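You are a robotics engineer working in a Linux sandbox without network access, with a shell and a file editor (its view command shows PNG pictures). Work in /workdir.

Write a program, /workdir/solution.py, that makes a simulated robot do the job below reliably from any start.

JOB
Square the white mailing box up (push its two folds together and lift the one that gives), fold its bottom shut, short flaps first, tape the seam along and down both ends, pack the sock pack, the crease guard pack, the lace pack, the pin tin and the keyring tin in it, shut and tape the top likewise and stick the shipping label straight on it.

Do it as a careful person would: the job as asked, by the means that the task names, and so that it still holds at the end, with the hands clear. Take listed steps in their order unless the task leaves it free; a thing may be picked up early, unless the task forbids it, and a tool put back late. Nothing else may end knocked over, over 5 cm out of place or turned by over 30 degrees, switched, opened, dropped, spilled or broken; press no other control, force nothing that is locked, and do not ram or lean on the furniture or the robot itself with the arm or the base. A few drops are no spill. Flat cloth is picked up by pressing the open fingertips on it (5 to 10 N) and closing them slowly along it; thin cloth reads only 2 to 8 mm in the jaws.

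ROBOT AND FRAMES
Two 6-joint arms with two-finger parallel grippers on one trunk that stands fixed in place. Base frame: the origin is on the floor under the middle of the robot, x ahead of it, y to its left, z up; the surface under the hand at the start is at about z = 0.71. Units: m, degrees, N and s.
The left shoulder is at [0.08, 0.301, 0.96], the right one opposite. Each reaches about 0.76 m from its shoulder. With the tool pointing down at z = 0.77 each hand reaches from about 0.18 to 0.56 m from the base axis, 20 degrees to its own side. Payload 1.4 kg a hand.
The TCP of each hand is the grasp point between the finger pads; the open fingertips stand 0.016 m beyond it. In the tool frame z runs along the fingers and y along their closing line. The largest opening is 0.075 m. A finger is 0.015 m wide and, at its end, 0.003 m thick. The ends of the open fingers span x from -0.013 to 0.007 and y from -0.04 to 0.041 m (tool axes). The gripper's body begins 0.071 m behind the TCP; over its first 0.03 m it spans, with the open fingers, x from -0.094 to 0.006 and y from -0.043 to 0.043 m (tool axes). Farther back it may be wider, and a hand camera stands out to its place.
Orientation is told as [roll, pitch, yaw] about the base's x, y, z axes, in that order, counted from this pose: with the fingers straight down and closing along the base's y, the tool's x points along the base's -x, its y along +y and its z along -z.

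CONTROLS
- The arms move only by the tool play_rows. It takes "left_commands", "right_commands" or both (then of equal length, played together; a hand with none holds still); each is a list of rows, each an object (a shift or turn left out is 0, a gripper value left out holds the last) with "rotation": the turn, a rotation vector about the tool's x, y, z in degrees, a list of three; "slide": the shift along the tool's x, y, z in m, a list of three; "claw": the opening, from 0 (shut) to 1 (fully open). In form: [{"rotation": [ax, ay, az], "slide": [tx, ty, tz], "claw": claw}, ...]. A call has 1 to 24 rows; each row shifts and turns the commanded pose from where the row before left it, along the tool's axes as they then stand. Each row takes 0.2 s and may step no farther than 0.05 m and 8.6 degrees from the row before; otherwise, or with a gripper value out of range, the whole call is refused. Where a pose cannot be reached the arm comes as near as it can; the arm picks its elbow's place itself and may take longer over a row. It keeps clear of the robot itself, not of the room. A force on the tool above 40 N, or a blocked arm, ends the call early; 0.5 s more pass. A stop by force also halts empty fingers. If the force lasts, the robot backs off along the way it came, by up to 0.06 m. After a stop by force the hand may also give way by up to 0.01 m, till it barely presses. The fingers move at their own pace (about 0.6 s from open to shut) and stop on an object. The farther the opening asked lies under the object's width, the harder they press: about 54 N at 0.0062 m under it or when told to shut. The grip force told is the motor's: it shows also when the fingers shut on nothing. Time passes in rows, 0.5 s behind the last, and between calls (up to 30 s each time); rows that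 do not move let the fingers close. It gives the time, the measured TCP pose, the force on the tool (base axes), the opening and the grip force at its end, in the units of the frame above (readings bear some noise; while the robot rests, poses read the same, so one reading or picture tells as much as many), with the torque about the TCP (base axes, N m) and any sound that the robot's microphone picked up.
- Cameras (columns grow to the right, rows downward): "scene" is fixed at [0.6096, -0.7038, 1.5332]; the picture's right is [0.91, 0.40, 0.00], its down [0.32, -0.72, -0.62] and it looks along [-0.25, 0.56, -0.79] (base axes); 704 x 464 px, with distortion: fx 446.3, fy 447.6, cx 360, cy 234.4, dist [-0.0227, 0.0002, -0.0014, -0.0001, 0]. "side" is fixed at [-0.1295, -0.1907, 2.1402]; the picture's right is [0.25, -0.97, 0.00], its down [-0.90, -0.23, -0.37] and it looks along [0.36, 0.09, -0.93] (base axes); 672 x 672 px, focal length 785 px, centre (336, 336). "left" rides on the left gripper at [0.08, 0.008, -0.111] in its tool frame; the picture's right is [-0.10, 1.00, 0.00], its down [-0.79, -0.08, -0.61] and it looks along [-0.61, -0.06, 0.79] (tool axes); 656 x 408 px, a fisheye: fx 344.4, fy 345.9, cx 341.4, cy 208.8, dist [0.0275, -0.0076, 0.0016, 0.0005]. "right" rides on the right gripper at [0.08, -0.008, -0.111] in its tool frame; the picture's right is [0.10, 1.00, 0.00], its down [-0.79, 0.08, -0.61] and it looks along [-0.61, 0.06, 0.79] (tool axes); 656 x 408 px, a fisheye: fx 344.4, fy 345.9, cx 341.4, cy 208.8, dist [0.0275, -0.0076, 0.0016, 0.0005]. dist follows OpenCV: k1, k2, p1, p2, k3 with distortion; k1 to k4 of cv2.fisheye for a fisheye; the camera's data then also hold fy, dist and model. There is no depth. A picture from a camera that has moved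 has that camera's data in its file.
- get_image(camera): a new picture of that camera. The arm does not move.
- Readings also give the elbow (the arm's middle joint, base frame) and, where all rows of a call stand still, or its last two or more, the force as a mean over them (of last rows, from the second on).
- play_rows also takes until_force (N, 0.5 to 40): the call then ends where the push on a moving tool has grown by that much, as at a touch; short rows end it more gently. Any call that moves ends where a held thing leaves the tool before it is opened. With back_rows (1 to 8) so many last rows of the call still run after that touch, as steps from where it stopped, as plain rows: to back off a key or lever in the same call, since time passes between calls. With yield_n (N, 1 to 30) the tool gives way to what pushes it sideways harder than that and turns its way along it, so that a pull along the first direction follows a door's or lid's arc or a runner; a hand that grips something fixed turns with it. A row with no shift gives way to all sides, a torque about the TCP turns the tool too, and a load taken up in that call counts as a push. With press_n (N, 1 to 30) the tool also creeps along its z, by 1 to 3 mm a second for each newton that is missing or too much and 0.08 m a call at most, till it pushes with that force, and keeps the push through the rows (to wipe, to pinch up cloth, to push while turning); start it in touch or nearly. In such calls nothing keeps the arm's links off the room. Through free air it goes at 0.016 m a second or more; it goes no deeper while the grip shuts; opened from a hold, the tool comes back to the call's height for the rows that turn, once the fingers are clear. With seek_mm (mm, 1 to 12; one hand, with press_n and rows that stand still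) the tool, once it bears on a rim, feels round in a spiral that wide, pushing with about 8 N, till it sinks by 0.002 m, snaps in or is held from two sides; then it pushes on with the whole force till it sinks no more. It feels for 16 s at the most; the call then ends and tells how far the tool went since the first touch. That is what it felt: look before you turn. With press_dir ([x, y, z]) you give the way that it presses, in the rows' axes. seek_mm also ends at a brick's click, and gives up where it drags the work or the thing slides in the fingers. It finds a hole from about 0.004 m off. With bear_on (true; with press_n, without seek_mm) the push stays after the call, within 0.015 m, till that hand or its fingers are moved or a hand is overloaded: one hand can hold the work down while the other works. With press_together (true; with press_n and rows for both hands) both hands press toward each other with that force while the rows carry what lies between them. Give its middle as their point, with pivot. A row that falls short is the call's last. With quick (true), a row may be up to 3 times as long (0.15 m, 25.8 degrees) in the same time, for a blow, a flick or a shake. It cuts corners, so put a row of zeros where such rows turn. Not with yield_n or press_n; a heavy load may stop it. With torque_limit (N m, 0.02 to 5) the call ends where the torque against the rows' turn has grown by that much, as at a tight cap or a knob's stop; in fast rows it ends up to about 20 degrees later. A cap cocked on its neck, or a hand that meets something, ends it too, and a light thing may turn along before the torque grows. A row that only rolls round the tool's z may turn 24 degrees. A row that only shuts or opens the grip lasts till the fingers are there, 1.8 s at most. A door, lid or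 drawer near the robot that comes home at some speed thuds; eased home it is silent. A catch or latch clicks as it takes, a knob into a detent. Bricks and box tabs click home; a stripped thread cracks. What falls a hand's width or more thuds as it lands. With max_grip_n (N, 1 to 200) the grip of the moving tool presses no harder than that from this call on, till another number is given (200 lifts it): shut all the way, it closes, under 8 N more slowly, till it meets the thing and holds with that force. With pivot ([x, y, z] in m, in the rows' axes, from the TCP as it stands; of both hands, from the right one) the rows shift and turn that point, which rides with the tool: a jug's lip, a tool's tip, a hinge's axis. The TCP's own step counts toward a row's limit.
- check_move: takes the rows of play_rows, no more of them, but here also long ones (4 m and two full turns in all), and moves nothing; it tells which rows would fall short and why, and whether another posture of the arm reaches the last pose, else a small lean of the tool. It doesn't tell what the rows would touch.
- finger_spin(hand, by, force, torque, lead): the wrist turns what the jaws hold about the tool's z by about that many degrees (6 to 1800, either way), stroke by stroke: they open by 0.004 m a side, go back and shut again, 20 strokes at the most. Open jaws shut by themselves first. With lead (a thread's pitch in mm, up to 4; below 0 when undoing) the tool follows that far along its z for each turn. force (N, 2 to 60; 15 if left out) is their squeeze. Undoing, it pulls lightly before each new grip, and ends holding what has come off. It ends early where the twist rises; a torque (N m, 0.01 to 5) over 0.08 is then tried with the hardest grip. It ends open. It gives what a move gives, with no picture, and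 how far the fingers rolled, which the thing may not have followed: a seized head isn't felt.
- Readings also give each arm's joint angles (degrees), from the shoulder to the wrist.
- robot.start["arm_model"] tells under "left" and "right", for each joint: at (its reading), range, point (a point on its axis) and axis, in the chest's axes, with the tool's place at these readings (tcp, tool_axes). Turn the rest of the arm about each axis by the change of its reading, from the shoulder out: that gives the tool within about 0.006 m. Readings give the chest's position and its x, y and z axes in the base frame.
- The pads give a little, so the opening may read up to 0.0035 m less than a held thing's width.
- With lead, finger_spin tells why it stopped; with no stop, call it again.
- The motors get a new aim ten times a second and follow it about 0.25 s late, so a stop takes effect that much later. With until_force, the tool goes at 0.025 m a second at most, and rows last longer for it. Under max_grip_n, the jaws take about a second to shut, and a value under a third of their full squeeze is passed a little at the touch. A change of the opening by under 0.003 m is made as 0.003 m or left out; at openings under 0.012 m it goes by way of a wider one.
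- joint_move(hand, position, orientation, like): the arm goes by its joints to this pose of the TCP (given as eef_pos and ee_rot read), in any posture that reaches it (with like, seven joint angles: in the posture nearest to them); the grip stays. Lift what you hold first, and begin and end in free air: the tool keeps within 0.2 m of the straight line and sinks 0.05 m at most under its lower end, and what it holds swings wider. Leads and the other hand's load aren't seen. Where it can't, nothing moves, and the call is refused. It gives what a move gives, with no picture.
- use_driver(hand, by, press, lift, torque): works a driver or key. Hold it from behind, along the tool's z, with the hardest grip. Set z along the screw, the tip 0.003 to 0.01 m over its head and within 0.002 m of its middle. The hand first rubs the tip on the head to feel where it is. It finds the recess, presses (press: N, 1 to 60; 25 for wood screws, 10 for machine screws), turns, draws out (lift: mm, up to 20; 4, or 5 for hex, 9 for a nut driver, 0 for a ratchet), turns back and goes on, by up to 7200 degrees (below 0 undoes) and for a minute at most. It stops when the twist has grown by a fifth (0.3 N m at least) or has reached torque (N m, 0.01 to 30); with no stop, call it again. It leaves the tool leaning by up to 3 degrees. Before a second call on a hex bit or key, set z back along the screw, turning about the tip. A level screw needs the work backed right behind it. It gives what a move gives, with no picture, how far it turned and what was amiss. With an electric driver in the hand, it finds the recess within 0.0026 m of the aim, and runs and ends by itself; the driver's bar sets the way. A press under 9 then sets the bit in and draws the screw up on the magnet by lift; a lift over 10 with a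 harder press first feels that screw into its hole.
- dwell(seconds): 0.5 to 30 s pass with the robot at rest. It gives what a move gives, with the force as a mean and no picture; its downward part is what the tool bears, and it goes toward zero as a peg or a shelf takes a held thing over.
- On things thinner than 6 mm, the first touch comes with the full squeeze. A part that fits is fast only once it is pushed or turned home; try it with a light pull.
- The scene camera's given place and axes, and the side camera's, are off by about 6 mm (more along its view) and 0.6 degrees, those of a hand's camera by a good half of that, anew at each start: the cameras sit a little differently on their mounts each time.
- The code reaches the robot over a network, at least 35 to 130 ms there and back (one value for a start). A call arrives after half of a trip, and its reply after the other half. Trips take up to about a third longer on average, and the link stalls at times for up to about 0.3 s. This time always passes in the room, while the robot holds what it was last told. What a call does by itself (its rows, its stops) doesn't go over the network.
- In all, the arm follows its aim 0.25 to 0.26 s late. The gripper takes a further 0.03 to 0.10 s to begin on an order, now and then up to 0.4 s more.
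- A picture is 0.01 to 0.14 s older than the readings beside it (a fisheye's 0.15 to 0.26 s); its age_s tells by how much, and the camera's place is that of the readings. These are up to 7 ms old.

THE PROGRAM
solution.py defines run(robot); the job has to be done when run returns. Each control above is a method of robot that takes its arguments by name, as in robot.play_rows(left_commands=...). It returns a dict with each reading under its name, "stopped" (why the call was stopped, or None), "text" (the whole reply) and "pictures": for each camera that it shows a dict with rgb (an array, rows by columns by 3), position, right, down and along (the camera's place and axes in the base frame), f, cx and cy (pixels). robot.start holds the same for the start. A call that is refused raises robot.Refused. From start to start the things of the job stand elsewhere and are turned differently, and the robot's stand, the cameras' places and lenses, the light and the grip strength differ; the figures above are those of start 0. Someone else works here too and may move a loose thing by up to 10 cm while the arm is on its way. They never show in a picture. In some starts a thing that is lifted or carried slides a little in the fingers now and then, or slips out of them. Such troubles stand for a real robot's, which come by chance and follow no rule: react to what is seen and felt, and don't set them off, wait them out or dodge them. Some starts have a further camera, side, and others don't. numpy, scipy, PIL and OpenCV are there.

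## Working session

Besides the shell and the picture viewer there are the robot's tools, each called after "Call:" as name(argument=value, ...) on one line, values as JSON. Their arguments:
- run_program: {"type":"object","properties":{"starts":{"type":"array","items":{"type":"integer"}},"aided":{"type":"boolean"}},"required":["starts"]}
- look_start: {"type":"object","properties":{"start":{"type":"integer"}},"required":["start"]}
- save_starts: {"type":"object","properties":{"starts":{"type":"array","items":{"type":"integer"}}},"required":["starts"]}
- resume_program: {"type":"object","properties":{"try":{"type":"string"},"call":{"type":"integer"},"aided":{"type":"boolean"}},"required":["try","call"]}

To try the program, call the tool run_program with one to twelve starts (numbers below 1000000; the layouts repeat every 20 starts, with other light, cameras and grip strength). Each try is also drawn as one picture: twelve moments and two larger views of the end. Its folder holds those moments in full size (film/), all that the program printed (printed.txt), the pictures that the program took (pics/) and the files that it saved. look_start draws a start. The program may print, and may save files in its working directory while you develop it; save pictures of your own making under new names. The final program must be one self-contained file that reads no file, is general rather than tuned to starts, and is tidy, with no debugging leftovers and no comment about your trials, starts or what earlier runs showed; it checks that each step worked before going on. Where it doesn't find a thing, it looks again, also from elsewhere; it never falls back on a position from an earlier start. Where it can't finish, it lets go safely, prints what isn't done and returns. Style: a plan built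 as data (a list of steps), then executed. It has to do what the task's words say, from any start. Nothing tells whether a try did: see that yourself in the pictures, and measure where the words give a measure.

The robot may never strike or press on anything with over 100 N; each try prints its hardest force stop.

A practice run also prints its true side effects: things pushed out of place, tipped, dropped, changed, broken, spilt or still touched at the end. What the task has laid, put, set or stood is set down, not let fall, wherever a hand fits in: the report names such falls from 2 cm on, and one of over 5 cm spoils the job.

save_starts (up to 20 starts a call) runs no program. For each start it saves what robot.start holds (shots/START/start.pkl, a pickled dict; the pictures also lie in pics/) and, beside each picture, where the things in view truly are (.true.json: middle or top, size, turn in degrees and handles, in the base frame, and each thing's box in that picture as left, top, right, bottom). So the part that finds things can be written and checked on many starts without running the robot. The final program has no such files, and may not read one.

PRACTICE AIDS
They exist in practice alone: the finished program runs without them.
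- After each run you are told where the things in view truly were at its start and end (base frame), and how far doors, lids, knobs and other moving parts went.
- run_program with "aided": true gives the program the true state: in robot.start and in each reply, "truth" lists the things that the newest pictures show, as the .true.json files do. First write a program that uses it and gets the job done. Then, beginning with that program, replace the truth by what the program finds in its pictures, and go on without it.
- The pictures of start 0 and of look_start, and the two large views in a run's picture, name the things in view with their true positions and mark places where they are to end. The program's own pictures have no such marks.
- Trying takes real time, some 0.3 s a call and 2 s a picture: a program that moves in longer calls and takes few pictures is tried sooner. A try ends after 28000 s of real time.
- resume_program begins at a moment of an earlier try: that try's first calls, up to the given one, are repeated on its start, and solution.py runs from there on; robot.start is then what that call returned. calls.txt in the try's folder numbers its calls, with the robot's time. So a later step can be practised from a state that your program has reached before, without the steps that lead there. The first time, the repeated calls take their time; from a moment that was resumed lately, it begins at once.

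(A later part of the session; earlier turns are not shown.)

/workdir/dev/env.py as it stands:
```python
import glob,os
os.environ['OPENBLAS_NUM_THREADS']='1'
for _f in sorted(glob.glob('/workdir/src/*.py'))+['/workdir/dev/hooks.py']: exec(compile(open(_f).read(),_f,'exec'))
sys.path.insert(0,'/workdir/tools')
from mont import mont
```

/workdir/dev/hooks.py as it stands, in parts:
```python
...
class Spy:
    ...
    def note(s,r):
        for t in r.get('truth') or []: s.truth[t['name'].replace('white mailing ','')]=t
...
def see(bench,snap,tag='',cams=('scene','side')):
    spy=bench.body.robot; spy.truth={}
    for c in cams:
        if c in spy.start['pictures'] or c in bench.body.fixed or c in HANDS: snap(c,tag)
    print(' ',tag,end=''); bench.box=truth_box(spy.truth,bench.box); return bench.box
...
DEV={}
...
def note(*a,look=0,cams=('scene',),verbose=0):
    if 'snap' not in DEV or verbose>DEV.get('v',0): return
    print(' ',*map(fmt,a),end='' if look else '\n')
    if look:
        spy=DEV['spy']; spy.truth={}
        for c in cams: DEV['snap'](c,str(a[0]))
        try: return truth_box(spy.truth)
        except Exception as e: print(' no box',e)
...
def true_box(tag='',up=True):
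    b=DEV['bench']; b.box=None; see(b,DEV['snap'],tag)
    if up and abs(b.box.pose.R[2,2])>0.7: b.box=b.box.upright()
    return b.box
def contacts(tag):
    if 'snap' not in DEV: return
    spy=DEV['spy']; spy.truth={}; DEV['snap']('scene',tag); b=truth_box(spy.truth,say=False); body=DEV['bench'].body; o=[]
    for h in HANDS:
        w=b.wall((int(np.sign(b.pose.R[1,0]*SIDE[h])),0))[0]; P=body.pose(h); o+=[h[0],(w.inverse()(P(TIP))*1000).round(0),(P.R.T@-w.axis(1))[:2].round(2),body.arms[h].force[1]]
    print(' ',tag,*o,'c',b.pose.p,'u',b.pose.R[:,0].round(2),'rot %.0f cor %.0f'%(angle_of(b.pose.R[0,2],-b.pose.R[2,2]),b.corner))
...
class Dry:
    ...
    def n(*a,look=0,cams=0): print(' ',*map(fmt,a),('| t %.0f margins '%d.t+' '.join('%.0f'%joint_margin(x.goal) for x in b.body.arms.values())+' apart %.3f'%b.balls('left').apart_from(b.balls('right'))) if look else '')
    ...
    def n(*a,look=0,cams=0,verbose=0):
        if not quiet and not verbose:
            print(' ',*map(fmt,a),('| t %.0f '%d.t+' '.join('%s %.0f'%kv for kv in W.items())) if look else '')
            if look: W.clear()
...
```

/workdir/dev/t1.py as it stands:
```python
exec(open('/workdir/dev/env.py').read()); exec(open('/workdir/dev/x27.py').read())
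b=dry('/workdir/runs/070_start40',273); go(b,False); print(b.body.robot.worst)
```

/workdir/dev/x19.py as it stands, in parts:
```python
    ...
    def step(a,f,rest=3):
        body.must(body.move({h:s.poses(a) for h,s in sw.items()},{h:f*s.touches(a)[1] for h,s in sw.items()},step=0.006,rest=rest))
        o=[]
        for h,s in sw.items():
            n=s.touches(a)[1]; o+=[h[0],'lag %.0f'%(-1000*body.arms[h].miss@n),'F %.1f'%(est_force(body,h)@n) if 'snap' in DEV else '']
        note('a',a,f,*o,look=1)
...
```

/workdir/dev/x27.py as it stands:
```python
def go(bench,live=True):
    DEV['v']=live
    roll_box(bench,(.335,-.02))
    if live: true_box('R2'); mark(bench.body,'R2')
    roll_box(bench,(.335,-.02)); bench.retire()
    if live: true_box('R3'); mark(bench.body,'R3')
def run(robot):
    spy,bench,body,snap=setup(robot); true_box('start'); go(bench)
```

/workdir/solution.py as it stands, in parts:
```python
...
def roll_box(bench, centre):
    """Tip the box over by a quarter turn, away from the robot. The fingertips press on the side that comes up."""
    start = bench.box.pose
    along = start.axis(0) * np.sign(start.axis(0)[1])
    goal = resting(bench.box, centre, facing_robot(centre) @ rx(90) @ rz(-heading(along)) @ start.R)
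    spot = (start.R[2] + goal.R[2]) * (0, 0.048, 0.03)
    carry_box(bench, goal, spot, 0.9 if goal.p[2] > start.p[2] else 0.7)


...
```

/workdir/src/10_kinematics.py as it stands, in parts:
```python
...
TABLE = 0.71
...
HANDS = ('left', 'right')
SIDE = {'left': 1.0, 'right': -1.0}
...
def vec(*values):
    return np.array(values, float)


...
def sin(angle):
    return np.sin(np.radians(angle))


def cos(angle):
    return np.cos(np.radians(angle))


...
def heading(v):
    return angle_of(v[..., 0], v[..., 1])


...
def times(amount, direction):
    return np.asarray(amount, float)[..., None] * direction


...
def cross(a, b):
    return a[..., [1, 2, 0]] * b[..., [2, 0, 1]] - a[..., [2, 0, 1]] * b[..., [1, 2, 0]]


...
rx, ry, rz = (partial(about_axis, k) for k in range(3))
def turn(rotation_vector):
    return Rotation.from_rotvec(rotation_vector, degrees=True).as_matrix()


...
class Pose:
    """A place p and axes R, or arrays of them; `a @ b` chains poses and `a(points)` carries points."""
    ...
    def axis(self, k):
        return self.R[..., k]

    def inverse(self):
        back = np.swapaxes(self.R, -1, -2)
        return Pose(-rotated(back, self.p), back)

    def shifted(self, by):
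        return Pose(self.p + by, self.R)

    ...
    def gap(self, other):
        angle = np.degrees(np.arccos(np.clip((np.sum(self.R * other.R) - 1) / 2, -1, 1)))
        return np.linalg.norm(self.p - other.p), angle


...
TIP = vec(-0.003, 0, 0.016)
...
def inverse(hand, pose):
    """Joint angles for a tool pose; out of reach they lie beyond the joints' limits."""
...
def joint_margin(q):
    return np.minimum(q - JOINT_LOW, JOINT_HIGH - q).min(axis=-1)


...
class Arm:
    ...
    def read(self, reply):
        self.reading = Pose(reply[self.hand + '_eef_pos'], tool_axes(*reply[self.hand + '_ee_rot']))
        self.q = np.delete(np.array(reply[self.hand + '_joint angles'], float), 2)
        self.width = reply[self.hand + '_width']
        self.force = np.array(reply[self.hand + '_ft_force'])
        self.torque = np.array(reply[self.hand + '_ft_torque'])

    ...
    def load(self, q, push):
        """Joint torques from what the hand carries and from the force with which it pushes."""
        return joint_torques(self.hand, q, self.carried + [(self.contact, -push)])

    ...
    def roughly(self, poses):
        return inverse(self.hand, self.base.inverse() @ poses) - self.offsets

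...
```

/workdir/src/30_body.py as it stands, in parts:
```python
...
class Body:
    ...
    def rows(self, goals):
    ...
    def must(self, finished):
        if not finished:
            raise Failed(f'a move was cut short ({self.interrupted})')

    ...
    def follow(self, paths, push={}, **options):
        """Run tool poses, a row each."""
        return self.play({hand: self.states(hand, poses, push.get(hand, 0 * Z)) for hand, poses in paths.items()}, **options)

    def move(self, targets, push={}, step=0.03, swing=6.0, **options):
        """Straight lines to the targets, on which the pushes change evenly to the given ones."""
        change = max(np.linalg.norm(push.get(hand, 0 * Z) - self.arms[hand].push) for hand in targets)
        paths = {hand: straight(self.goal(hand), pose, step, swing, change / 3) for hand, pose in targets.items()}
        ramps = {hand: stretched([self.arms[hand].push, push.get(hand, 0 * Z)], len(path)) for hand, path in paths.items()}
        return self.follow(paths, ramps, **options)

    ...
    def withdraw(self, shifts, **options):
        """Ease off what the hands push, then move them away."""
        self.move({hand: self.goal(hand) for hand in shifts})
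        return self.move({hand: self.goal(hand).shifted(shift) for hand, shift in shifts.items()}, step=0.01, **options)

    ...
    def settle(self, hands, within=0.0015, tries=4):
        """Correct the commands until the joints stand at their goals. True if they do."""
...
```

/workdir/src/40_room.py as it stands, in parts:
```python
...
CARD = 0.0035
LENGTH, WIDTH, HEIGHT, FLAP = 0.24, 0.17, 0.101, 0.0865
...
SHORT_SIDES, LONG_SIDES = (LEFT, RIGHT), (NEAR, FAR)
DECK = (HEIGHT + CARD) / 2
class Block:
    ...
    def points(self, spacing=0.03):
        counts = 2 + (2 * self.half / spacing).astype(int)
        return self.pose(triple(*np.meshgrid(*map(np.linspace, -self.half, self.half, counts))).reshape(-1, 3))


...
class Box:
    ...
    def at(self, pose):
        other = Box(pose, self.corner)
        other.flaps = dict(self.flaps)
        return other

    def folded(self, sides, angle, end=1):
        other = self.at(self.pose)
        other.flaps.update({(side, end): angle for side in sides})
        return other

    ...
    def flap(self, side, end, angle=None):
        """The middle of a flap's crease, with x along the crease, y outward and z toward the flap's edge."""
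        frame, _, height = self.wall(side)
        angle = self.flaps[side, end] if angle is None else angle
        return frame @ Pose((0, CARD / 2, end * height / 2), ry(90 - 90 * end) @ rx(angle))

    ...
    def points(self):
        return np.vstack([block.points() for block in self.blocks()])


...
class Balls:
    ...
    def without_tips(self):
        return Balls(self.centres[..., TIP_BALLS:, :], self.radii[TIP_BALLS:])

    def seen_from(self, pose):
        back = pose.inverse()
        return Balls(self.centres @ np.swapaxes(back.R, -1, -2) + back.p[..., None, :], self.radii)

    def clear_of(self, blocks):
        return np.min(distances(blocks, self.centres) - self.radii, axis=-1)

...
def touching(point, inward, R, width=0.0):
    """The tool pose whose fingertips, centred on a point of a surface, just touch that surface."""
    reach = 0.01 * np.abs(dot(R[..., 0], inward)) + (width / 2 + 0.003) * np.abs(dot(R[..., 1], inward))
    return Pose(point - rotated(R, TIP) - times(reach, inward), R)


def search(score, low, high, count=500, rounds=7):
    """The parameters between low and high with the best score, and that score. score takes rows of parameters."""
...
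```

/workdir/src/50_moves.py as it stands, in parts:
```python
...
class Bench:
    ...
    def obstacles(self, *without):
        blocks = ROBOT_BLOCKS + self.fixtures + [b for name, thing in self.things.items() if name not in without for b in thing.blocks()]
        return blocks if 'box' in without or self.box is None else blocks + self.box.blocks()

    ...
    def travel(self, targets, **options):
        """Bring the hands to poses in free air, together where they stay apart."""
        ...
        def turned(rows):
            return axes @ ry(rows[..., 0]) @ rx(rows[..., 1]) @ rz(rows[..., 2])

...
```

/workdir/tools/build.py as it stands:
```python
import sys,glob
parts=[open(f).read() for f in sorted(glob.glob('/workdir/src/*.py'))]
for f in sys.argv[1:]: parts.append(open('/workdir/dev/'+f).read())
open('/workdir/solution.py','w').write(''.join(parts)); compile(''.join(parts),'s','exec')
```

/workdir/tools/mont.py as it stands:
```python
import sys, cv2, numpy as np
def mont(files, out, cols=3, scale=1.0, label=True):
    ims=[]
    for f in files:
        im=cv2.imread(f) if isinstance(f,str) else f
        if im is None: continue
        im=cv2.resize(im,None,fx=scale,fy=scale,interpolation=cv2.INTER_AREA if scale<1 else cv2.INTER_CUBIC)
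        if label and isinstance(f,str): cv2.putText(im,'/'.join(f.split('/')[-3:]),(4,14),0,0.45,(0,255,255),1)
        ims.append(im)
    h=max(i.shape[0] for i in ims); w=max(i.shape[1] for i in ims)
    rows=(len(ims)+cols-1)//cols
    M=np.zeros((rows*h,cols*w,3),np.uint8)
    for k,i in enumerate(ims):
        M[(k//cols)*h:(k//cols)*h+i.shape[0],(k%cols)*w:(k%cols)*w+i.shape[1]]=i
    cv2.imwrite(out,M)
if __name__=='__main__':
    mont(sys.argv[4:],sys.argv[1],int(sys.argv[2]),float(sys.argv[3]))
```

Call:
resume_program(try="070_start40", call=273, aided=true)

```text
start 40: the program ran to its end; ended at 596 s after 62 calls; force stops 0; side effects: none; picture: runs/072_start40/film.png
truly, at the start (base frame, m): white mailing box middle [0.335, 0.035, 0.712], turned -90.0 degrees; sock pack middle [0.445, 0.37, 0.735], turned -90.0 degrees; white mailing box inside top [0.29, 0.035, 0.798], turned -90.0 degrees; crease guard pack middle [0.35, 0.375, 0.733], turned -90.0 degrees; lace pack middle [0.26, 0.38, 0.729], turned -90.0 degrees; pin tin middle [0.405, 0.25, 0.729], turned -90.0 degrees; keyring tin middle [0.29, 0.255, 0.727], turned -90.0 degrees; shipping label middle [0.37, -0.512, 0.791], turned -90.0 degrees; white mailing box front bottom flap middle [0.241, 0.035, 0.712], turned to 0.0 degrees (shut 90.0, open 0.0); white mailing box left bottom flap middle [0.245, 0.07, 0.719], turned to 0.0 degrees (shut 90.0, open 0.0); white mailing box left wall middle [0.335, 0.07, 0.719], turned to 2.0 degrees (shut 90.0, open 0.0); white mailing box back bottom flap middle [0.241, -0.135, 0.722], turned to 0.0 degrees (shut 90.0, open 0.0); white mailing box back wall middle [0.335, -0.135, 0.722], turned to 178.0 degrees (shut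 90.0, open 0.0); white mailing box right bottom flap middle [0.245, -0.17, 0.715], turned to -0.0 degrees (shut 90.0, open 0.0); white mailing box right wall middle [0.335, -0.17, 0.715], turned to 2.0 degrees (shut 90.0, open 0.0); white mailing box front top flap middle [0.429, 0.035, 0.712], turned to 0.0 degrees (shut 90.0, open 0.0)
truly, at the end (base frame, m): white mailing box middle [0.505, -0.026, 0.762], turned -90.0 degrees; sock pack middle [0.445, 0.37, 0.735], turned -90.0 degrees; white mailing box inside top [0.418, -0.026, 0.718], turned -90.0 degrees; crease guard pack middle [0.35, 0.375, 0.733], turned -90.0 degrees; lace pack middle [0.26, 0.38, 0.729], turned -90.0 degrees; pin tin middle [0.405, 0.25, 0.729], turned -90.0 degrees; keyring tin middle [0.29, 0.255, 0.727], turned -90.0 degrees; shipping label middle [0.37, -0.512, 0.791], turned -90.0 degrees; label feeder middle [0.396, -0.512, 0.753], turned -90.0 degrees; red tape gun middle [0.373, -0.366, 0.745], turned 0.0 degrees; tan work board middle [0.365, -0.44, 0.713], turned -90.0 degrees; prize board middle [0.35, 0.325, 0.713], turned -90.0 degrees; white mailing box right top flap middle [0.419, -0.147, 0.852], turned to 1.1 degrees (shut 90.0, open 0.0); red t-shirt middle [0.474, 0.629, 0.75], its own corners (two of the hem, then the upper outer ends) [[0.555, 0.584, 0.716], [0.387, 0.559, 0.726], [0.41, 0.616, 0.715], [0.51, 0.629, 0.715]], the middle of its top edge [0.387, 0.689, 0.72], 19% lying open; white mailing box right wall middle [0.419, -0.148, 0.762], turned to 89.8 degrees (shut 90.0, open 0.0); white mailing box left top flap middle [0.418, 0.095, 0.852], turned to 1.1 degrees (shut 90.0, open 0.0)
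truly, parts that move: white mailing box front bottom flap turns from 90 (shut) to 0 (open) degrees: 0 at the start, 0 to 90.3 on the way, 90.2 at the end; white mailing box left bottom flap turns from 90 (shut) to 0 (open) degrees: 0 at the start, 0 to 91 on the way, 90.3 at the end; white mailing box left wall turns from 90 (shut) to 0 (open) degrees: 2 at the start, 2 to 89.8 on the way, 89.8 at the end; white mailing box back bottom flap turns from 90 (shut) to 0 (open) degrees: 0 at the start, 0 to 90.3 on the way, 90.2 at the end; white mailing box back wall turns from 90 (shut) to 0 (open) degrees: 178 at the start, 90.2 to 178 on the way, 90.2 at the end; white mailing box right bottom flap turns from 90 (shut) to 0 (open) degrees: -0 at the start, -0 to 90.9 on the way, 90 at the end; white mailing box right wall turns from 90 (shut) to 0 (open) degrees: 2 at the start, 2 to 89.8 on the way, 89.8 at the end; white mailing box front top flap turns from 90 (shut) to 0 (open) degrees: 0 at the start, 0 to 1.4 on the way, 0.9 at the end
49 l [ 49.   3. -35.] [ 0.23 -0.03] 5.4 r [-51.   6. -35.] [ 0.26 -0.02] -5.4 c [ 0.327 -0.024  0.871] u [0.05 1.   0.03] rot 147 cor 90
  62 l [ 50.   3. -34.] [ 0.25 -0.03] 4.5 r [-51.   6. -34.] [ 0.26 -0.02] -5.5 c [ 0.327 -0.022  0.86 ] u [0.06 1.   0.02] rot 160 cor 90
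  75 l [89.  1.  3.] [0.28 0.19] 0.1 r [-85.   8. -34.] [0.44 0.03] -1.9 c [ 0.337 -0.018  0.798] u [ 0.22  0.98 -0.  ] rot 180 cor 90
  88 l [ 65.  10. -17.] [0.35 0.24] 2.6 r [-61.   8. -41.] [ 0.48 -0.06] -3.9 c [ 0.336 -0.018  0.799] u [0.21 0.98 0.  ] rot -180 cor 90
  90 l [ 54.  13. -17.] [0.38 0.26] 2.3 r [-60.   8. -42.] [ 0.47 -0.06] -4.2 c [ 0.337 -0.018  0.799] u [ 0.21  0.98 -0.  ] rot -179 cor 90
  carried l [ 54.  13. -17.] [0.38 0.26] 2.3 r [-60.   8. -41.] [ 0.47 -0.07] -4.2 c [ 0.337 -0.018  0.799] u [ 0.2   0.98 -0.  ] rot -179 cor 90
  R2   box [ 0.336 -0.018  0.798] u [ 0.2   0.98 -0.  ] w [-0.98  0.2  -0.  ] yaw 78.2 corner 90.2 fit mm 0.6/9 B:0,90,90,90 T:0,-0,1,0
== MARK R2 call 317 time 552.1
  clamp left [ 49.472 -14.975  -3.808 -11.878] 0.9326
  clamp right [-104.894  -15.       0.06    -8.529] 0.6663
  11 l [48.  5. 30.] [0.22 0.  ] 5.2 r [-51.   5.  36.] [ 0.27 -0.01] -2.3 c [ 0.34  -0.016  0.825] u [0.18 0.98 0.02] rot -170 cor 90
  24 l [47.  5. 30.] [0.21 0.01] 6.6 r [-50.   4.  35.] [ 0.28 -0.01] -4.9 c [ 0.34  -0.016  0.848] u [0.17 0.99 0.03] rot -157 cor 90
  36 l [47.  5. 29.] [0.17 0.01] 4.4 r [-49.   4.  36.] [ 0.29 -0.02] -2.4 c [ 0.342 -0.014  0.865] u [0.15 0.99 0.06] rot -147 cor 90
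  49 l [47.  5. 29.] [0.16 0.01] 4.0 r [-50.   4.  36.] [ 0.28 -0.03] -2.8 c [ 0.341 -0.013  0.873] u [0.14 0.99 0.06] rot -134 cor 90
  62 l [48.  4. 29.] [ 0.15 -0.  ] 4.4 r [-49.   4.  35.] [ 0.28 -0.04] -3.3 c [ 0.341 -0.012  0.871] u [0.14 0.99 0.08] rot -123 cor 90
  75 l [57.  4. 40.] [ 0.19 -0.  ] 3.3 r [-39.   3.  40.] [ 0.2  -0.02] -3.0 c [ 0.372 -0.021  0.846] u [0.09 1.   0.01] rot -138 cor 90
  88 l [58.  5. 40.] [0.27 0.01] 5.0 r [-40.   4.  41.] [ 0.16 -0.08] -5.4 c [ 0.368 -0.023  0.807] u [ 0.05  1.   -0.  ] rot -132 cor 90
  90 l [59.  5. 40.] [0.28 0.02] 4.2 r [-40.   5.  40.] [ 0.16 -0.11] -3.9 c [ 0.369 -0.023  0.806] u [ 0.04  1.   -0.  ] rot -130 cor 90
  carried l [59.  5. 40.] [0.28 0.02] 4.2 r [-40.   5.  40.] [ 0.16 -0.11] -3.9 c [ 0.369 -0.023  0.806] u [ 0.04  1.   -0.  ] rot -130 cor 90
  R3   box [ 0.418 -0.026  0.762] u [-0.  1. -0.] w [-0.  0.  1.] yaw 90.2 corner 90.2 fit mm 0.3/4 B:0,0,0,0 T:1,1,0,0
== MARK R3 call 348 time 595.5
```

```bash
cd /workdir; cat > src/60_box.py <<'EOF'


# ---------------------------------------------------------------- turning the box over

CLAMP_FORCE, CLAMP_WIDTH, CLAMP_LEAN = 8.0, 0.05, 15.0


def resting(box, centre, R):
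    """The pose of the box when it has these axes and touches the table."""
    return Pose((*centre[:2], TABLE - box.at(Pose(R=R)).points()[:, 2].min()), R)


class Carry:
    """The way of the box to a goal, just above the table, between fingertips on a spot of its short walls."""

    def __init__(self, bench, goal, spot):
        start = bench.box.pose
        distance, angle = start.gap(goal)
        self.share = np.r_[0, np.linspace(0, 1, 4 * int(max(angle / 9, distance / 0.03, 1)) + 3), 1]
        steps = [resting(bench.box, step.p, step.R) for step in map(partial(start.toward, goal), self.share)]
        self.poses = Pose([step.p for step in steps], np.array([step.R for step in steps]))
        self.poses.p[1:-1, 2] += 0.006
        self.inward, self.paths, self.margin = {}, {}, 1.0
        for hand in HANDS:
            self.plan(bench, hand, spot)

    def plan(self, bench, hand, spot):
        """The fingertips grip only while both stand nearly square on the card."""
        poses, share = self.poses, self.share
        end = np.sign(poses[0].axis(0)[1]) * SIDE[hand]
        inward = self.inward[hand] = -end * poses.axis(0)
        blocks, own = bench.obstacles('box'), bench.box.at(Pose()).blocks()

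        def tools(rows, at=slice(None)):
            spin, first, bulge, last = rows.T[..., None]
            lean = first + (last - first) * share[at] + 4 * bulge * share[at] * (1 - share[at])
            R = poses[at].R @ rx(spin) @ ry(np.clip(lean, -CLAMP_LEAN, CLAMP_LEAN) - 90 * end)
            return touching(poses[at](spot + end * (LENGTH / 2 + CARD) * X), inward[at], R, CLAMP_WIDTH)

        def score(rows, at=slice(None, None, 4)):
            q = bench.body.arms[hand].roughly(tools(rows, at))
            balls = bench.balls(hand, q, CLAMP_WIDTH)
            margins = joint_margin(q) / 8, balls.clear_of(blocks) / 0.015, balls.without_tips().seen_from(poses[at]).clear_of(own) / 0.008
            return np.min(margins, axis=(0, 2)) - np.abs(np.diff(q, axis=1)).max(axis=(1, 2)) / 300

        span = vec(180, CLAMP_LEAN, 8, CLAMP_LEAN)
        best, margin = search(score, -span, span, count=120)
        note('clamp', hand, best.round(), margin) #DEV
        self.paths[hand], self.margin = tools(best[None])[0], min(self.margin, margin)

    def run(self, bench):
        body, paths, inward = bench.body, self.paths, self.inward
        push = {hand: CLAMP_FORCE * inward[hand] + 0.55 * Z for hand in HANDS}
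        bench.travel({hand: paths[hand][0].shifted(-0.02 * inward[hand][0]) for hand in HANDS}, claw=CLAMP_WIDTH)
        body.settle(HANDS)
        body.move({hand: paths[hand][0] for hand in HANDS}, step=0.008)
        body.move({hand: paths[hand][0] for hand in HANDS}, {hand: push[hand][0] for hand in HANDS}, rest=2)
        body.must(body.follow({hand: paths[hand][1:] for hand in HANDS}, {hand: push[hand][1:] for hand in HANDS}, rest=1))
        contacts('carried') #DEV
        body.withdraw({hand: -0.025 * inward[hand][-1] for hand in HANDS})


def facing_robot(centre):
    """The axes of an upright box at this place that both hands clamp best."""
    return rz(90 + heading(vec(centre[0] - 0.06, centre[1])))


def roll_box(bench, centre):
    """Tip the box over by a quarter turn, away from the robot, holding it on the side that comes up.

    Where the hands have no room to turn all the way, they stand it on its edge and let it settle from there."""
    start, facing = bench.box.pose, facing_robot(centre)
    unturned = rz(-heading(start.axis(0) * np.sign(start.axis(0)[1]))) @ start.R
    goal = resting(bench.box, centre, facing @ rx(90) @ unturned)
    spot = (start.R[2] + goal.R[2]) * (0, 0.048, 0.03)
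    for short in (0, 7, 13, 19):
        behind = goal.p + (goal.p[2] - TABLE) * sin(short) * facing[:, 1]
        carry = Carry(bench, resting(bench.box, behind, facing @ rx(90 - short) @ unturned), spot)
        if carry.margin > 0.4:
            break
    carry.run(bench)
    bench.box = bench.box.at(goal)


def shift_box(bench, centre, axes):
    goal = resting(bench.box, centre, axes)
    Carry(bench, goal, 0.02 * Z).run(bench)
    bench.box = bench.box.at(goal)
EOF
python3 - <<'EOF'
import re
p='/workdir/dev/hooks.py'; s=open(p).read()
s=s.replace("""    b=DEV['bench']; b.box=None; see(b,DEV['snap'],tag)
""","""    b=DEV['bench']; b.box=None; see(b,DEV['snap'],tag)
    if DEV.get('shut'): b.box=b.box.folded(SHORT_SIDES+LONG_SIDES,90.0,-1)
""")
open(p,'w').write(s)
EOF
sed -i "s/DEV\['v'\]=live/DEV['shut']=1/; s/setup(robot); true_box/setup(robot); DEV['shut']=1; true_box/" dev/x27.py
python3 dev/t1.py; python3 tools/build.py hooks.py x27.py
```

```text
  clamp left [-60. -15.   1. -15.] 1.124 
  clamp right [-40.  13.   1.  13.] 0.8311 Traceback (most recent call last):
  File "/workdir/dev/t1.py", line 2, in <module>
    b=dry('/workdir/runs/070_start40',273); go(b,False); print(b.body.robot.worst)
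                                            ~~^^^^^^^^^
  File "<string>", line 3, in go
  File "/workdir/src/60_box.py", line 81, in roll_box
    carry.run(bench)
    ~~~~~~~~~^^^^^^^
  File "/workdir/src/60_box.py", line 54, in run
    bench.travel({hand: paths[hand][0].shifted(-0.02 * inward[hand][0]) for hand in HANDS}, claw=CLAMP_WIDTH)
    ~~~~~~~~~~~~^^^^^^^^^^^^^^^^^^^^^^^^^^^^^^^^^^^^^^^^^^^^^^^^^^^^^^^^^^^^^^^^^^^^^^^^^^^^^^^^^^^^^^^^^^^^^
  File "/workdir/src/50_moves.py", line 59, in travel
    goals = {hand: body.states(hand, [pose])[0, :6] for hand, pose in targets.items()}
                   ~~~~~~~~~~~^^^^^^^^^^^^^^
  File "/workdir/src/30_body.py", line 114, in states
    raise Failed(f'the {hand} hand cannot reach where it has to go')
Failed: the right hand cannot reach where it has to go
```

```bash
cd /workdir; python3 - <<'EOF'
p='/workdir/src/60_box.py'; s=open(p).read()
s=s.replace("""np.r_[0, np.linspace(0, 1, 4 * int(max(angle / 9, distance / 0.03, 1)) + 3), 1]""","""np.r_[0, 0, np.linspace(0, 1, 4 * int(max(angle / 9, distance / 0.03, 1)) + 1), 1, 1]""")
s=s.replace("self.poses.p[1:-1, 2] += 0.006","self.poses.p[2:-2, 2] += 0.006")
s=s.replace("""        blocks, own = bench.obstacles('box'), bench.box.at(Pose()).blocks()

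        def tools""","""        spots = poses(spot + end * (LENGTH / 2 + CARD) * X)
        spots[[0, -1]] -= 0.018 * inward[[0, -1]]
        blocks, own = bench.obstacles('box'), bench.box.at(Pose()).blocks()

        def tools""")
s=s.replace("touching(poses[at](spot + end * (LENGTH / 2 + CARD) * X), inward[at], R, CLAMP_WIDTH)","touching(spots[at], inward[at], R, CLAMP_WIDTH)")
s=s.replace("""        def score(rows, at=slice(None, None, 4)):
            q = bench""","""        def score(rows, at=np.r_[0, 1:len(share) - 2:4, -2, -1]):
            q = bench""")
a=s.index("        bench.travel({hand: paths[hand][0].shifted"); b=s.index("\n\ndef facing_robot")
s=s[:a]+"""        bench.travel({hand: paths[hand][0] for hand in HANDS}, claw=CLAMP_WIDTH)
        body.settle(HANDS)
        body.move({hand: paths[hand][1] for hand in HANDS}, step=0.007)
        body.move({hand: paths[hand][1] for hand in HANDS}, {hand: push[hand][1] for hand in HANDS}, rest=2)
        body.must(body.follow({hand: paths[hand][2:-1] for hand in HANDS}, {hand: push[hand][2:-1] for hand in HANDS}, rest=1))
        contacts('carried') #DEV
        body.withdraw({hand: paths[hand].p[-1] - paths[hand].p[-2] for hand in HANDS})
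"""+s[b:]
s=s.replace("body, paths, inward = bench.body, self.paths, self.inward\n        push = {hand: CLAMP_FORCE * inward[hand]","body, paths = bench.body, self.paths\n        push = {hand: CLAMP_FORCE * self.inward[hand]")
open(p,'w').write(s)
EOF
python3 dev/t1.py; python3 tools/build.py hooks.py x27.py
```

```text
  clamp left [-62. -14.   3. -15.] 0.7939 
  clamp right [108. -15.   3. -15.] -0.1057 
  clamp left [-39. -15.   1. -15.] 1.071 
  clamp right [130. -15.  -2. -15.] 0.5277 
  clamp left [52. 13.  5. 15.] -1.089 
  clamp right [-139.   15.    2.   13.] -0.5096 
  clamp left [54. 15.  5. 15.] -0.23 
  clamp right [-129.   14.    6.   14.] 0.2615 
  clamp left [55. 15.  4. 15.] 0.4247 
  clamp right [-121.   14.    7.   15.] 0.8382 
{'jl': 3.754066697669842, 'rooml': 10.607678585441503, 'jr': 4.675809144707786, 'roomr': 36.11531877175344, 'apart': 245.47766707542795}
```

Call:
resume_program(try="070_start40", call=273, aided=true)

```text
start 40: the program ran to its end; ended at 587 s after 35 calls; force stops 0; side effects: none; picture: runs/073_start40/film.png
truly, at the start (base frame, m): white mailing box middle [0.335, 0.035, 0.712], turned -90.0 degrees; sock pack middle [0.445, 0.37, 0.735], turned -90.0 degrees; white mailing box inside top [0.29, 0.035, 0.798], turned -90.0 degrees; crease guard pack middle [0.35, 0.375, 0.733], turned -90.0 degrees; lace pack middle [0.26, 0.38, 0.729], turned -90.0 degrees; pin tin middle [0.405, 0.25, 0.729], turned -90.0 degrees; keyring tin middle [0.29, 0.255, 0.727], turned -90.0 degrees; shipping label middle [0.37, -0.512, 0.791], turned -90.0 degrees; white mailing box front bottom flap middle [0.241, 0.035, 0.712], turned to 0.0 degrees (shut 90.0, open 0.0); white mailing box left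 bottom flap middle [0.245, 0.07, 0.719], turned to 0.0 degrees (shut 90.0, open 0.0); white mailing box left wall middle [0.335, 0.07, 0.719], turned to 2.0 degrees (shut 90.0, open 0.0); white mailing box back bottom flap middle [0.241, -0.135, 0.722], turned to 0.0 degrees (shut 90.0, open 0.0); white mailing box back wall middle [0.335, -0.135, 0.722], turned to 178.0 degrees (shut 90.0, open 0.0); white mailing box right bottom flap middle [0.245, -0.17, 0.715], turned to -0.0 degrees (shut 90.0, open 0.0); white mailing box right wall middle [0.335, -0.17, 0.715], turned to 2.0 degrees (shut 90.0, open 0.0); white mailing box front top flap middle [0.429, 0.035, 0.712], turned to 0.0 degrees (shut 90.0, open 0.0)
truly, at the end (base frame, m): white mailing box middle [0.307, -0.017, 0.885], turned -92.0 degrees; sock pack middle [0.445, 0.37, 0.735], turned -90.0 degrees; white mailing box inside top [0.352, -0.018, 0.799], turned -92.0 degrees; crease guard pack middle [0.35, 0.375, 0.733], turned -90.0 degrees; lace pack middle [0.26, 0.38, 0.729], turned -90.0 degrees; pin tin middle [0.405, 0.25, 0.729], turned -90.0 degrees; keyring tin middle [0.29, 0.255, 0.727], turned -90.0 degrees; shipping label middle [0.37, -0.512, 0.791], turned -90.0 degrees; label feeder middle [0.396, -0.512, 0.753], turned -90.0 degrees; red tape gun middle [0.373, -0.366, 0.745], turned 0.0 degrees; tan work board middle [0.365, -0.44, 0.713], turned -90.0 degrees; prize board middle [0.35, 0.325, 0.713], turned -90.0 degrees; red t-shirt middle [0.474, 0.629, 0.75], its own corners (two of the hem, then the upper outer ends) [[0.555, 0.584, 0.716], [0.387, 0.559, 0.726], [0.41, 0.616, 0.715], [0.51, 0.629, 0.715]], the middle of its top edge [0.387, 0.689, 0.72], 19% lying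 open; white mailing box right wall middle [0.303, -0.139, 0.798], turned to 89.8 degrees (shut 90.0, open 0.0); white mailing box right top flap middle [0.213, -0.134, 0.799], turned to 1.4 degrees (shut 90.0, open 0.0); white mailing box left top flap middle [0.222, 0.107, 0.798], turned to 1.5 degrees (shut 90.0, open 0.0)
truly, parts that move: white mailing box front bottom flap turns from 90 (shut) to 0 (open) degrees: 0 at the start, 0 to 90.3 on the way, 90.3 at the end; white mailing box left bottom flap turns from 90 (shut) to 0 (open) degrees: 0 at the start, 0 to 91 on the way, 90.5 at the end; white mailing box left wall turns from 90 (shut) to 0 (open) degrees: 2 at the start, 2 to 89.8 on the way, 89.8 at the end; white mailing box back bottom flap turns from 90 (shut) to 0 (open) degrees: 0 at the start, 0 to 90.3 on the way, 90.2 at the end; white mailing box back wall turns from 90 (shut) to 0 (open) degrees: 178 at the start, 90.2 to 178 on the way, 90.2 at the end; white mailing box right bottom flap turns from 90 (shut) to 0 (open) degrees: -0 at the start, -0 to 90.9 on the way, 90 at the end; white mailing box right wall turns from 90 (shut) to 0 (open) degrees: 2 at the start, 2 to 89.8 on the way, 89.8 at the end; white mailing box front top flap turns from 90 (shut) to 0 (open) degrees: 0 at the start, 0 to 1.4 on the way, 1.4 at the end
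== RESUMED 286
  start   box [ 0.338 -0.03   0.847] u [ 0.05  1.   -0.  ] w [ 0. -0. -1.] yaw 87.0 corner 90.2 fit mm 0.7/4 B:0,91,0,0 T:0,-0,0,0
  clamp left [-62. -15.   0. -15.] 0.845
  clamp right [109. -15.   1. -15.] -0.09602
  clamp left [-39. -15.  -6. -14.] 1.076
  clamp right [130. -15.  -8. -15.] 0.5289
  carried l [ 48.   5. -31.] [0.27 0.  ] 4.9 r [-50.   4. -34.] [0.22 0.01] -5.9 c [ 0.325 -0.024  0.817] u [ 0.06  1.   -0.02] rot 173 cor 90
  R2   box [ 0.332 -0.021  0.798] u [ 0.09  1.   -0.  ] w [-1.    0.09 -0.  ] yaw 84.8 corner 90.2 fit mm 0.7/10 B:0,90,90,90 T:0,-0,1,0
== MARK R2 call 303 time 546.5
  clamp left [-128.   15.    2.   15.] -1.072
  clamp right [-66. -12.   2.  -0.] -1.264
  clamp left [-126.   13.    3.   15.] -0.2462
  clamp right [53. 11.  1. 15.] 0.193
  clamp left [-125.   15.    1.   15.] 0.4252
  clamp right [60. 12.  1. 15.] 0.6297
  carried l [36.  1. 32.] [-0.1  -0.01] 6.4 r [-35.   2.  29.] [-0.12  0.01] -8.1 c [ 0.386 -0.025  0.81 ] u [ 0.08  1.   -0.  ] rot -140 cor 90
  R3   box [ 0.307 -0.017  0.798] u [ 0.04  1.   -0.  ] w [-1.    0.04 -0.  ] yaw 87.8 corner 90.2 fit mm 0.6/4 B:0,0,0,0 T:2,1,0,0
== MARK R3 call 321 time 586.6
```

```bash
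cd /workdir; python3 - <<'EOF'
p='/workdir/src/60_box.py'; s=open(p).read()
s=s.replace("8.0, 0.05, 15.0","8.0, 0.04, 15.0")
s=s.replace('''    """The way of the box to a goal, just above the table, between fingertips on a spot of its short walls."""

    def __init__(self, bench, goal, spot):''','''    """The way of the box to a goal, just above the table, between fingertips on its short walls."""

    def __init__(self, bench, goal):''')
s=s.replace("self.plan(bench, hand, spot)","self.plan(bench, hand, start.R[2] + goal.R[2])")
s=s.replace('''    def plan(self, bench, hand, spot):
        """The fingertips grip only while both stand nearly square on the card."""''','''    def plan(self, bench, hand, up):
        """The fingertips bear as far up as they can without getting on a flap. They grip only while both stand nearly square."""''')
s=s.replace("spots = poses(spot + end * (LENGTH / 2 + CARD) * X)","spots = poses((end * (LENGTH / 2 + CARD), 0.05 * np.round(up[1]), 0))")
s=s.replace("""            return touching(spots[at], inward[at], R, CLAMP_WIDTH)""","""            rise = np.sign(up[2]) * (0.039 - (CLAMP_WIDTH / 2 + 0.003) * np.abs(sin(spin)) - 0.008 * np.abs(cos(spin)))
            return touching(spots[at] + times(rise, poses[at].axis(2)), inward[at], R, CLAMP_WIDTH)""")
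s=s.replace("    spot = (start.R[2] + goal.R[2]) * (0, 0.048, 0.03)\n","")
s=s.replace("unturned), spot)","unturned))").replace("Carry(bench, goal, 0.02 * Z)","Carry(bench, goal)")
s=s.replace("away from the robot, holding it on the side that comes up.","away from the robot.")
open(p,'w').write(s)
EOF
python3 dev/t1.py; python3 tools/build.py hooks.py x27.py
```

```text
  clamp left [-59. -14.   1. -15.] 0.7589 
  clamp right [109. -15.  -5. -15.] -0.08409 
  clamp left [-37. -15.  -1. -15.] 1.086 
  clamp right [130. -15.  -2. -15.] 0.5232 
  clamp left [57. 14. -1. 15.] -1.806 
  clamp right [-140.   15.    4.   15.] -0.8139 
  clamp left [59. 15.  8. 15.] -0.9583 
  clamp right [-136.   15.   -3.   13.] -0.1229 
  clamp left [-166.   -9.   -5.  -15.] -0.3063 
  clamp right [-129.   15.    2.   12.] 0.4855 
  clamp left [63. 15.  7. 15.] 0.3278 
  clamp right [-117.   15.    5.   15.] 1.078 
{'jl': 2.744990913663699, 'rooml': 9.14602838507491, 'jr': 4.663989331758304, 'roomr': 30.706559554341823, 'apart': 245.4646466637641}
```

```bash
cd /workdir; python3 - <<'EOF'
p='/workdir/src/60_box.py'; s=open(p).read()
s=s.replace("""        contacts('carried') #DEV
        body.withdraw({hand: paths[hand].p[-1] - paths[hand].p[-2] for hand in HANDS})
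""","""        contacts('carried') #DEV

    def lower(self, body, goal):
        \"\"\"Let the box down from the edge that it stands on. It twists between the fingertips, and the wrists stay up.\"\"\"
        tilted, paths = self.poses[-1], {}
        for hand in HANDS:
            tool, inward = body.goal(hand), self.inward[hand][-1]
            dip = turn(0.7 * tilted.gap(goal)[1] * cross(Z, inward))
            paths[hand] = touching((goal @ tilted.inverse())(tool(TIP)), inward, dip @ tool.R, CLAMP_WIDTH).shifted(0.002 * inward)
        body.move(paths, {hand: 4 * self.inward[hand][-1] - Z for hand in HANDS}, step=0.007)
        contacts('lowered') #DEV

    def let_go(self, body):
        body.withdraw({hand: -0.018 * self.inward[hand][-1] for hand in HANDS})
""")
a=s.index("def roll_box")
s=s[:a]+'''def roll_box(bench, centre):
    """Tip the box over by a quarter turn, away from the robot."""
    start, facing = bench.box.pose, facing_robot(centre)
    goal = resting(bench.box, centre, facing @ rx(90) @ rz(-heading(start.axis(0) * np.sign(start.axis(0)[1]))) @ start.R)
    edge = (*goal.p[:2], TABLE) + facing[:, 1] * (WIDTH / 2 + CARD if abs(goal.R[2, 2]) > 0.7 else DECK + CARD)
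    carry = Carry(bench, goal.turned(turn(-(8 if goal.p[2] > start.p[2] else 20) * facing[:, 0]), edge))
    carry.run(bench)
    carry.lower(bench.body, goal)
    carry.let_go(bench.body)
    bench.box = bench.box.at(goal)


def shift_box(bench, centre, axes):
    goal = resting(bench.box, centre, axes)
    carry = Carry(bench, goal)
    carry.run(bench)
    carry.let_go(bench.body)
    bench.box = bench.box.at(goal)
'''
open(p,'w').write(s)
EOF
python3 dev/t1.py
```

```text
  clamp left [-25. -15.   0. -12.] 1.184 
  clamp right [163. -15.  -7. -13.] 1.21 
  clamp left [64. 14.  8. 15.] 0.4495 
  clamp right [-115.   15.    4.   15.] 1.093 
{'jl': 6.046057795721538, 'rooml': 3.727734534284065, 'jr': 7.093506859794076, 'roomr': 38.37113351582413, 'apart': 245.48497642857748}
```

```bash
cd /workdir; python3 - <<'EOF'
p='/workdir/src/60_box.py'; s=open(p).read()
s=s.replace("(WIDTH / 2 + CARD if abs(goal.R[2, 2]) > 0.7 else DECK + CARD)","(start.p[2] - TABLE if abs(goal.R[2, 2]) > 0.7 else HEIGHT / 2 + FLAP)".replace("start.p[2] - TABLE","WIDTH / 2 + CARD"))
open(p,'w').write(s)
EOF
python3 dev/t1.py; python3 tools/build.py hooks.py x27.py
```

```text
  clamp left [-24. -15.  -1. -14.] 1.192 
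  clamp right [163. -15.  -5. -14.] 1.223 
  clamp left [64. 14.  8. 15.] 0.4495 
  clamp right [-115.   15.    4.   15.] 1.093 
{'jl': 6.505691379966095, 'rooml': 3.727734534284065, 'jr': 7.171444376221245, 'roomr': 29.91766092356785, 'apart': 245.48497642857748}
```

Call:
resume_program(try="070_start40", call=273, aided=true)

```text
start 40: the program ran to its end; ended at 587 s after 38 calls; force stops 0; side effects: none; picture: runs/074_start40/film.png
truly, at the start (base frame, m): white mailing box middle [0.335, 0.035, 0.712], turned -90.0 degrees; sock pack middle [0.445, 0.37, 0.735], turned -90.0 degrees; white mailing box inside top [0.29, 0.035, 0.798], turned -90.0 degrees; crease guard pack middle [0.35, 0.375, 0.733], turned -90.0 degrees; lace pack middle [0.26, 0.38, 0.729], turned -90.0 degrees; pin tin middle [0.405, 0.25, 0.729], turned -90.0 degrees; keyring tin middle [0.29, 0.255, 0.727], turned -90.0 degrees; shipping label middle [0.37, -0.512, 0.791], turned -90.0 degrees; white mailing box front bottom flap middle [0.241, 0.035, 0.712], turned to 0.0 degrees (shut 90.0, open 0.0); white mailing box left bottom flap middle [0.245, 0.07, 0.719], turned to 0.0 degrees (shut 90.0, open 0.0); white mailing box left wall middle [0.335, 0.07, 0.719], turned to 2.0 degrees (shut 90.0, open 0.0); white mailing box back bottom flap middle [0.241, -0.135, 0.722], turned to 0.0 degrees (shut 90.0, open 0.0); white mailing box back wall middle [0.335, -0.135, 0.722], turned to 178.0 degrees (shut 90.0, open 0.0); white mailing box right bottom flap middle [0.245, -0.17, 0.715], turned to -0.0 degrees (shut 90.0, open 0.0); white mailing box right wall middle [0.335, -0.17, 0.715], turned to 2.0 degrees (shut 90.0, open 0.0); white mailing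 box front top flap middle [0.429, 0.035, 0.712], turned to 0.0 degrees (shut 90.0, open 0.0)
truly, at the end (base frame, m): white mailing box middle [0.403, -0.025, 0.762], turned -95.0 degrees; sock pack middle [0.445, 0.37, 0.735], turned -90.0 degrees; crease guard pack middle [0.35, 0.375, 0.733], turned -90.0 degrees; lace pack middle [0.26, 0.38, 0.729], turned -90.0 degrees; pin tin middle [0.405, 0.25, 0.729], turned -90.0 degrees; keyring tin middle [0.29, 0.255, 0.727], turned -90.0 degrees; shipping label middle [0.37, -0.512, 0.791], turned -90.0 degrees; label feeder middle [0.396, -0.512, 0.753], turned -90.0 degrees; red tape gun middle [0.373, -0.366, 0.745], turned 0.0 degrees; tan work board middle [0.365, -0.44, 0.713], turned -90.0 degrees; prize board middle [0.35, 0.325, 0.713], turned -90.0 degrees; white mailing box right top flap middle [0.306, -0.14, 0.852], turned to -0.1 degrees (shut 90.0, open 0.0); red t-shirt middle [0.474, 0.629, 0.75], its own corners (two of the hem, then the upper outer ends) [[0.555, 0.584, 0.716], [0.387, 0.559, 0.726], [0.41, 0.616, 0.715], [0.51, 0.629, 0.715]], the middle of its top edge [0.387, 0.689, 0.72], 19% lying open; white mailing box left top flap middle [0.326, 0.102, 0.852], turned to 1.0 degrees (shut 90.0, open 0.0); white mailing box right wall middle [0.306, -0.14, 0.762], turned to 89.8 degrees (shut 90.0, open 0.0); white mailing box left wall middle [0.326, 0.103, 0.762], turned to 89.8 degrees (shut 90.0, open 0.0)
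truly, parts that move: white mailing box front bottom flap turns from 90 (shut) to 0 (open) degrees: 0 at the start, 0 to 90.3 on the way, 90.2 at the end; white mailing box left bottom flap turns from 90 (shut) to 0 (open) degrees: 0 at the start, 0 to 91 on the way, 90 at the end; white mailing box left wall turns from 90 (shut) to 0 (open) degrees: 2 at the start, 2 to 89.8 on the way, 89.8 at the end; white mailing box back bottom flap turns from 90 (shut) to 0 (open) degrees: 0 at the start, 0 to 90.3 on the way, 90.2 at the end; white mailing box back wall turns from 90 (shut) to 0 (open) degrees: 178 at the start, 90.2 to 178 on the way, 90.2 at the end; white mailing box right bottom flap turns from 90 (shut) to 0 (open) degrees: -0 at the start, -0 to 90.9 on the way, 90 at the end; white mailing box right wall turns from 90 (shut) to 0 (open) degrees: 2 at the start, 2 to 89.8 on the way, 89.8 at the end; white mailing box front top flap turns from 90 (shut) to 0 (open) degrees: 0 at the start, 0 to 1.6 on the way, 1.4 at the end
== RESUMED 286
  start   box [ 0.338 -0.03   0.847] u [ 0.05  1.   -0.  ] w [ 0. -0. -1.] yaw 87.0 corner 90.2 fit mm 0.7/4 B:0,91,0,0 T:0,-0,0,0
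  clamp left [-25. -15.  -2. -13.] 1.2
  clamp right [164. -15.  -4. -14.] 1.206
  carried l [ 51.   4. -18.] [ 0.17 -0.  ] 2.7 r [-52.   5. -12.] [ 0.18 -0.  ] -4.8 c [ 0.333 -0.021  0.858] u [ 0.06  1.   -0.  ] rot 140 cor 90
  lowered l [ 50.  10. -17.] [0.39 0.16] 1.9 r [-64.   8. -14.] [ 0.32 -0.18] -2.3 c [ 0.345 -0.022  0.799] u [0.05 1.   0.  ] rot -180 cor 90
  R2   box [ 0.344 -0.022  0.798] u [ 0.05  1.   -0.  ] w [-1.    0.05 -0.  ] yaw 87.2 corner 90.2 fit mm 0.7/10 B:0,90,90,90 T:1,-0,2,0
== MARK R2 call 305 time 546.9
  clamp left [-116.   12.    0.   15.] 0.4415
  clamp right [62. 15.  7. 13.] 0.7679
  carried l [53.  4. 18.] [-0.25  0.01] 5.2 r [-52.   3.  21.] [-0.2  0. ] -5.5 c [ 0.313 -0.019  0.789] u [0.06 1.   0.  ] rot -110 cor 90
  lowered l [71.  8. 16.] [-0.4  -0.16] 3.0 r [-71.   8.  18.] [-0.38  0.15] -1.5 c [ 0.316 -0.018  0.762] u [0.08 1.   0.  ] rot -90 cor 90
  R3   box [ 0.316 -0.018  0.762] u [0.08 1.   0.  ] w [-0. -0.  1.] yaw 85.3 corner 90.2 fit mm 0.3/5 B:0,0,0,0 T:1,-0,0,0
== MARK R3 call 324 time 587.0
```

```bash
cd /workdir; sed -i 's/self.poses.p\[2:-2, 2\] += 0.006/self.poses.p[2:-2, 2] += 0.012/' src/60_box.py
tools/m; cat dev/env.py; ls shots/0 shots/0/pics; python3 - <<'EOF'
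import json,glob,numpy as np
np.set_printoptions(precision=3,suppress=True)
for k in range(20):
    T={}
    for f in glob.glob(f'/workdir/shots/{k}/pics/*.true.json'):
        d=json.load(open(f)); d=d if isinstance(d,list) else d.get('things',d)
        for t in d: T[t['name']]=t
    if k==0: print([n for n in T if 'mailing' not in n]); print(T['prize board'],T['sock pack'])
    B=T['prize board']; a=np.radians(B['yaw']); R=np.array([[np.cos(a),np.sin(a)],[-np.sin(a),np.cos(a)]])
    print(k,'board',B['centre'][:2],round(B['yaw']),*['%s %s %.0f'%(n[:3],(R@(np.array(T[n]['centre'][:2])-B['centre'][:2])*1000).round().astype(int),T[n]['yaw']-B['yaw']) for n in ('sock pack','crease guard pack','lace pack','pin tin','keyring tin') if n in T])
EOF
```

```text
074_start40 R2=290 R3=309
import glob,os
os.environ['OPENBLAS_NUM_THREADS']='1'
for _f in sorted(glob.glob('/workdir/src/*.py'))+['/workdir/dev/hooks.py']: exec(compile(open(_f).read(),_f,'exec'))
sys.path.insert(0,'/workdir/tools')
from mont import mont
shots/0:
pics
start.pkl

shots/0/pics:
000_left.json
000_left.png
000_left.true.json
000_right.json
000_right.png
000_right.true.json
000_scene.json
000_scene.png
000_scene.true.json
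000_side.json
000_side.png
000_side.true.json
['sock pack', 'crease guard pack', 'lace pack', 'pin tin', 'keyring tin', 'shipping label', 'prize board']
{'name': 'prize board', 'centre': [0.35, 0.325, 0.713], 'size': [0.25, 0.3, 0.006], 'yaw': -90.0, 'tilt': 0, 'foot_top_z': [0.71, 0.716], 'box': [165, -82, 461, 195]} {'name': 'sock pack', 'centre': [0.445, 0.37, 0.735], 'size': [0.115, 0.052, 0.038], 'yaw': -90.0, 'tilt': 0, 'foot_top_z': [0.716, 0.754], 'box': [334, 109, 439, 179]}
0 board [0.35, 0.325] -90 soc [-45  95] 0 cre [-50   0] 0 lac [-55 -90] 0 pin [75 55] 0 key [ 70 -60] 0
1 board [0.334, 0.289] -93 soc [-45  95] 0 cre [-50  -1] 0 lac [-54 -91] 0 pin [75 55] 0 key [ 71 -59] 0Traceback (most recent call last):
  File "<stdin>", line 9, in <module>
KeyError: 'prize board'
```

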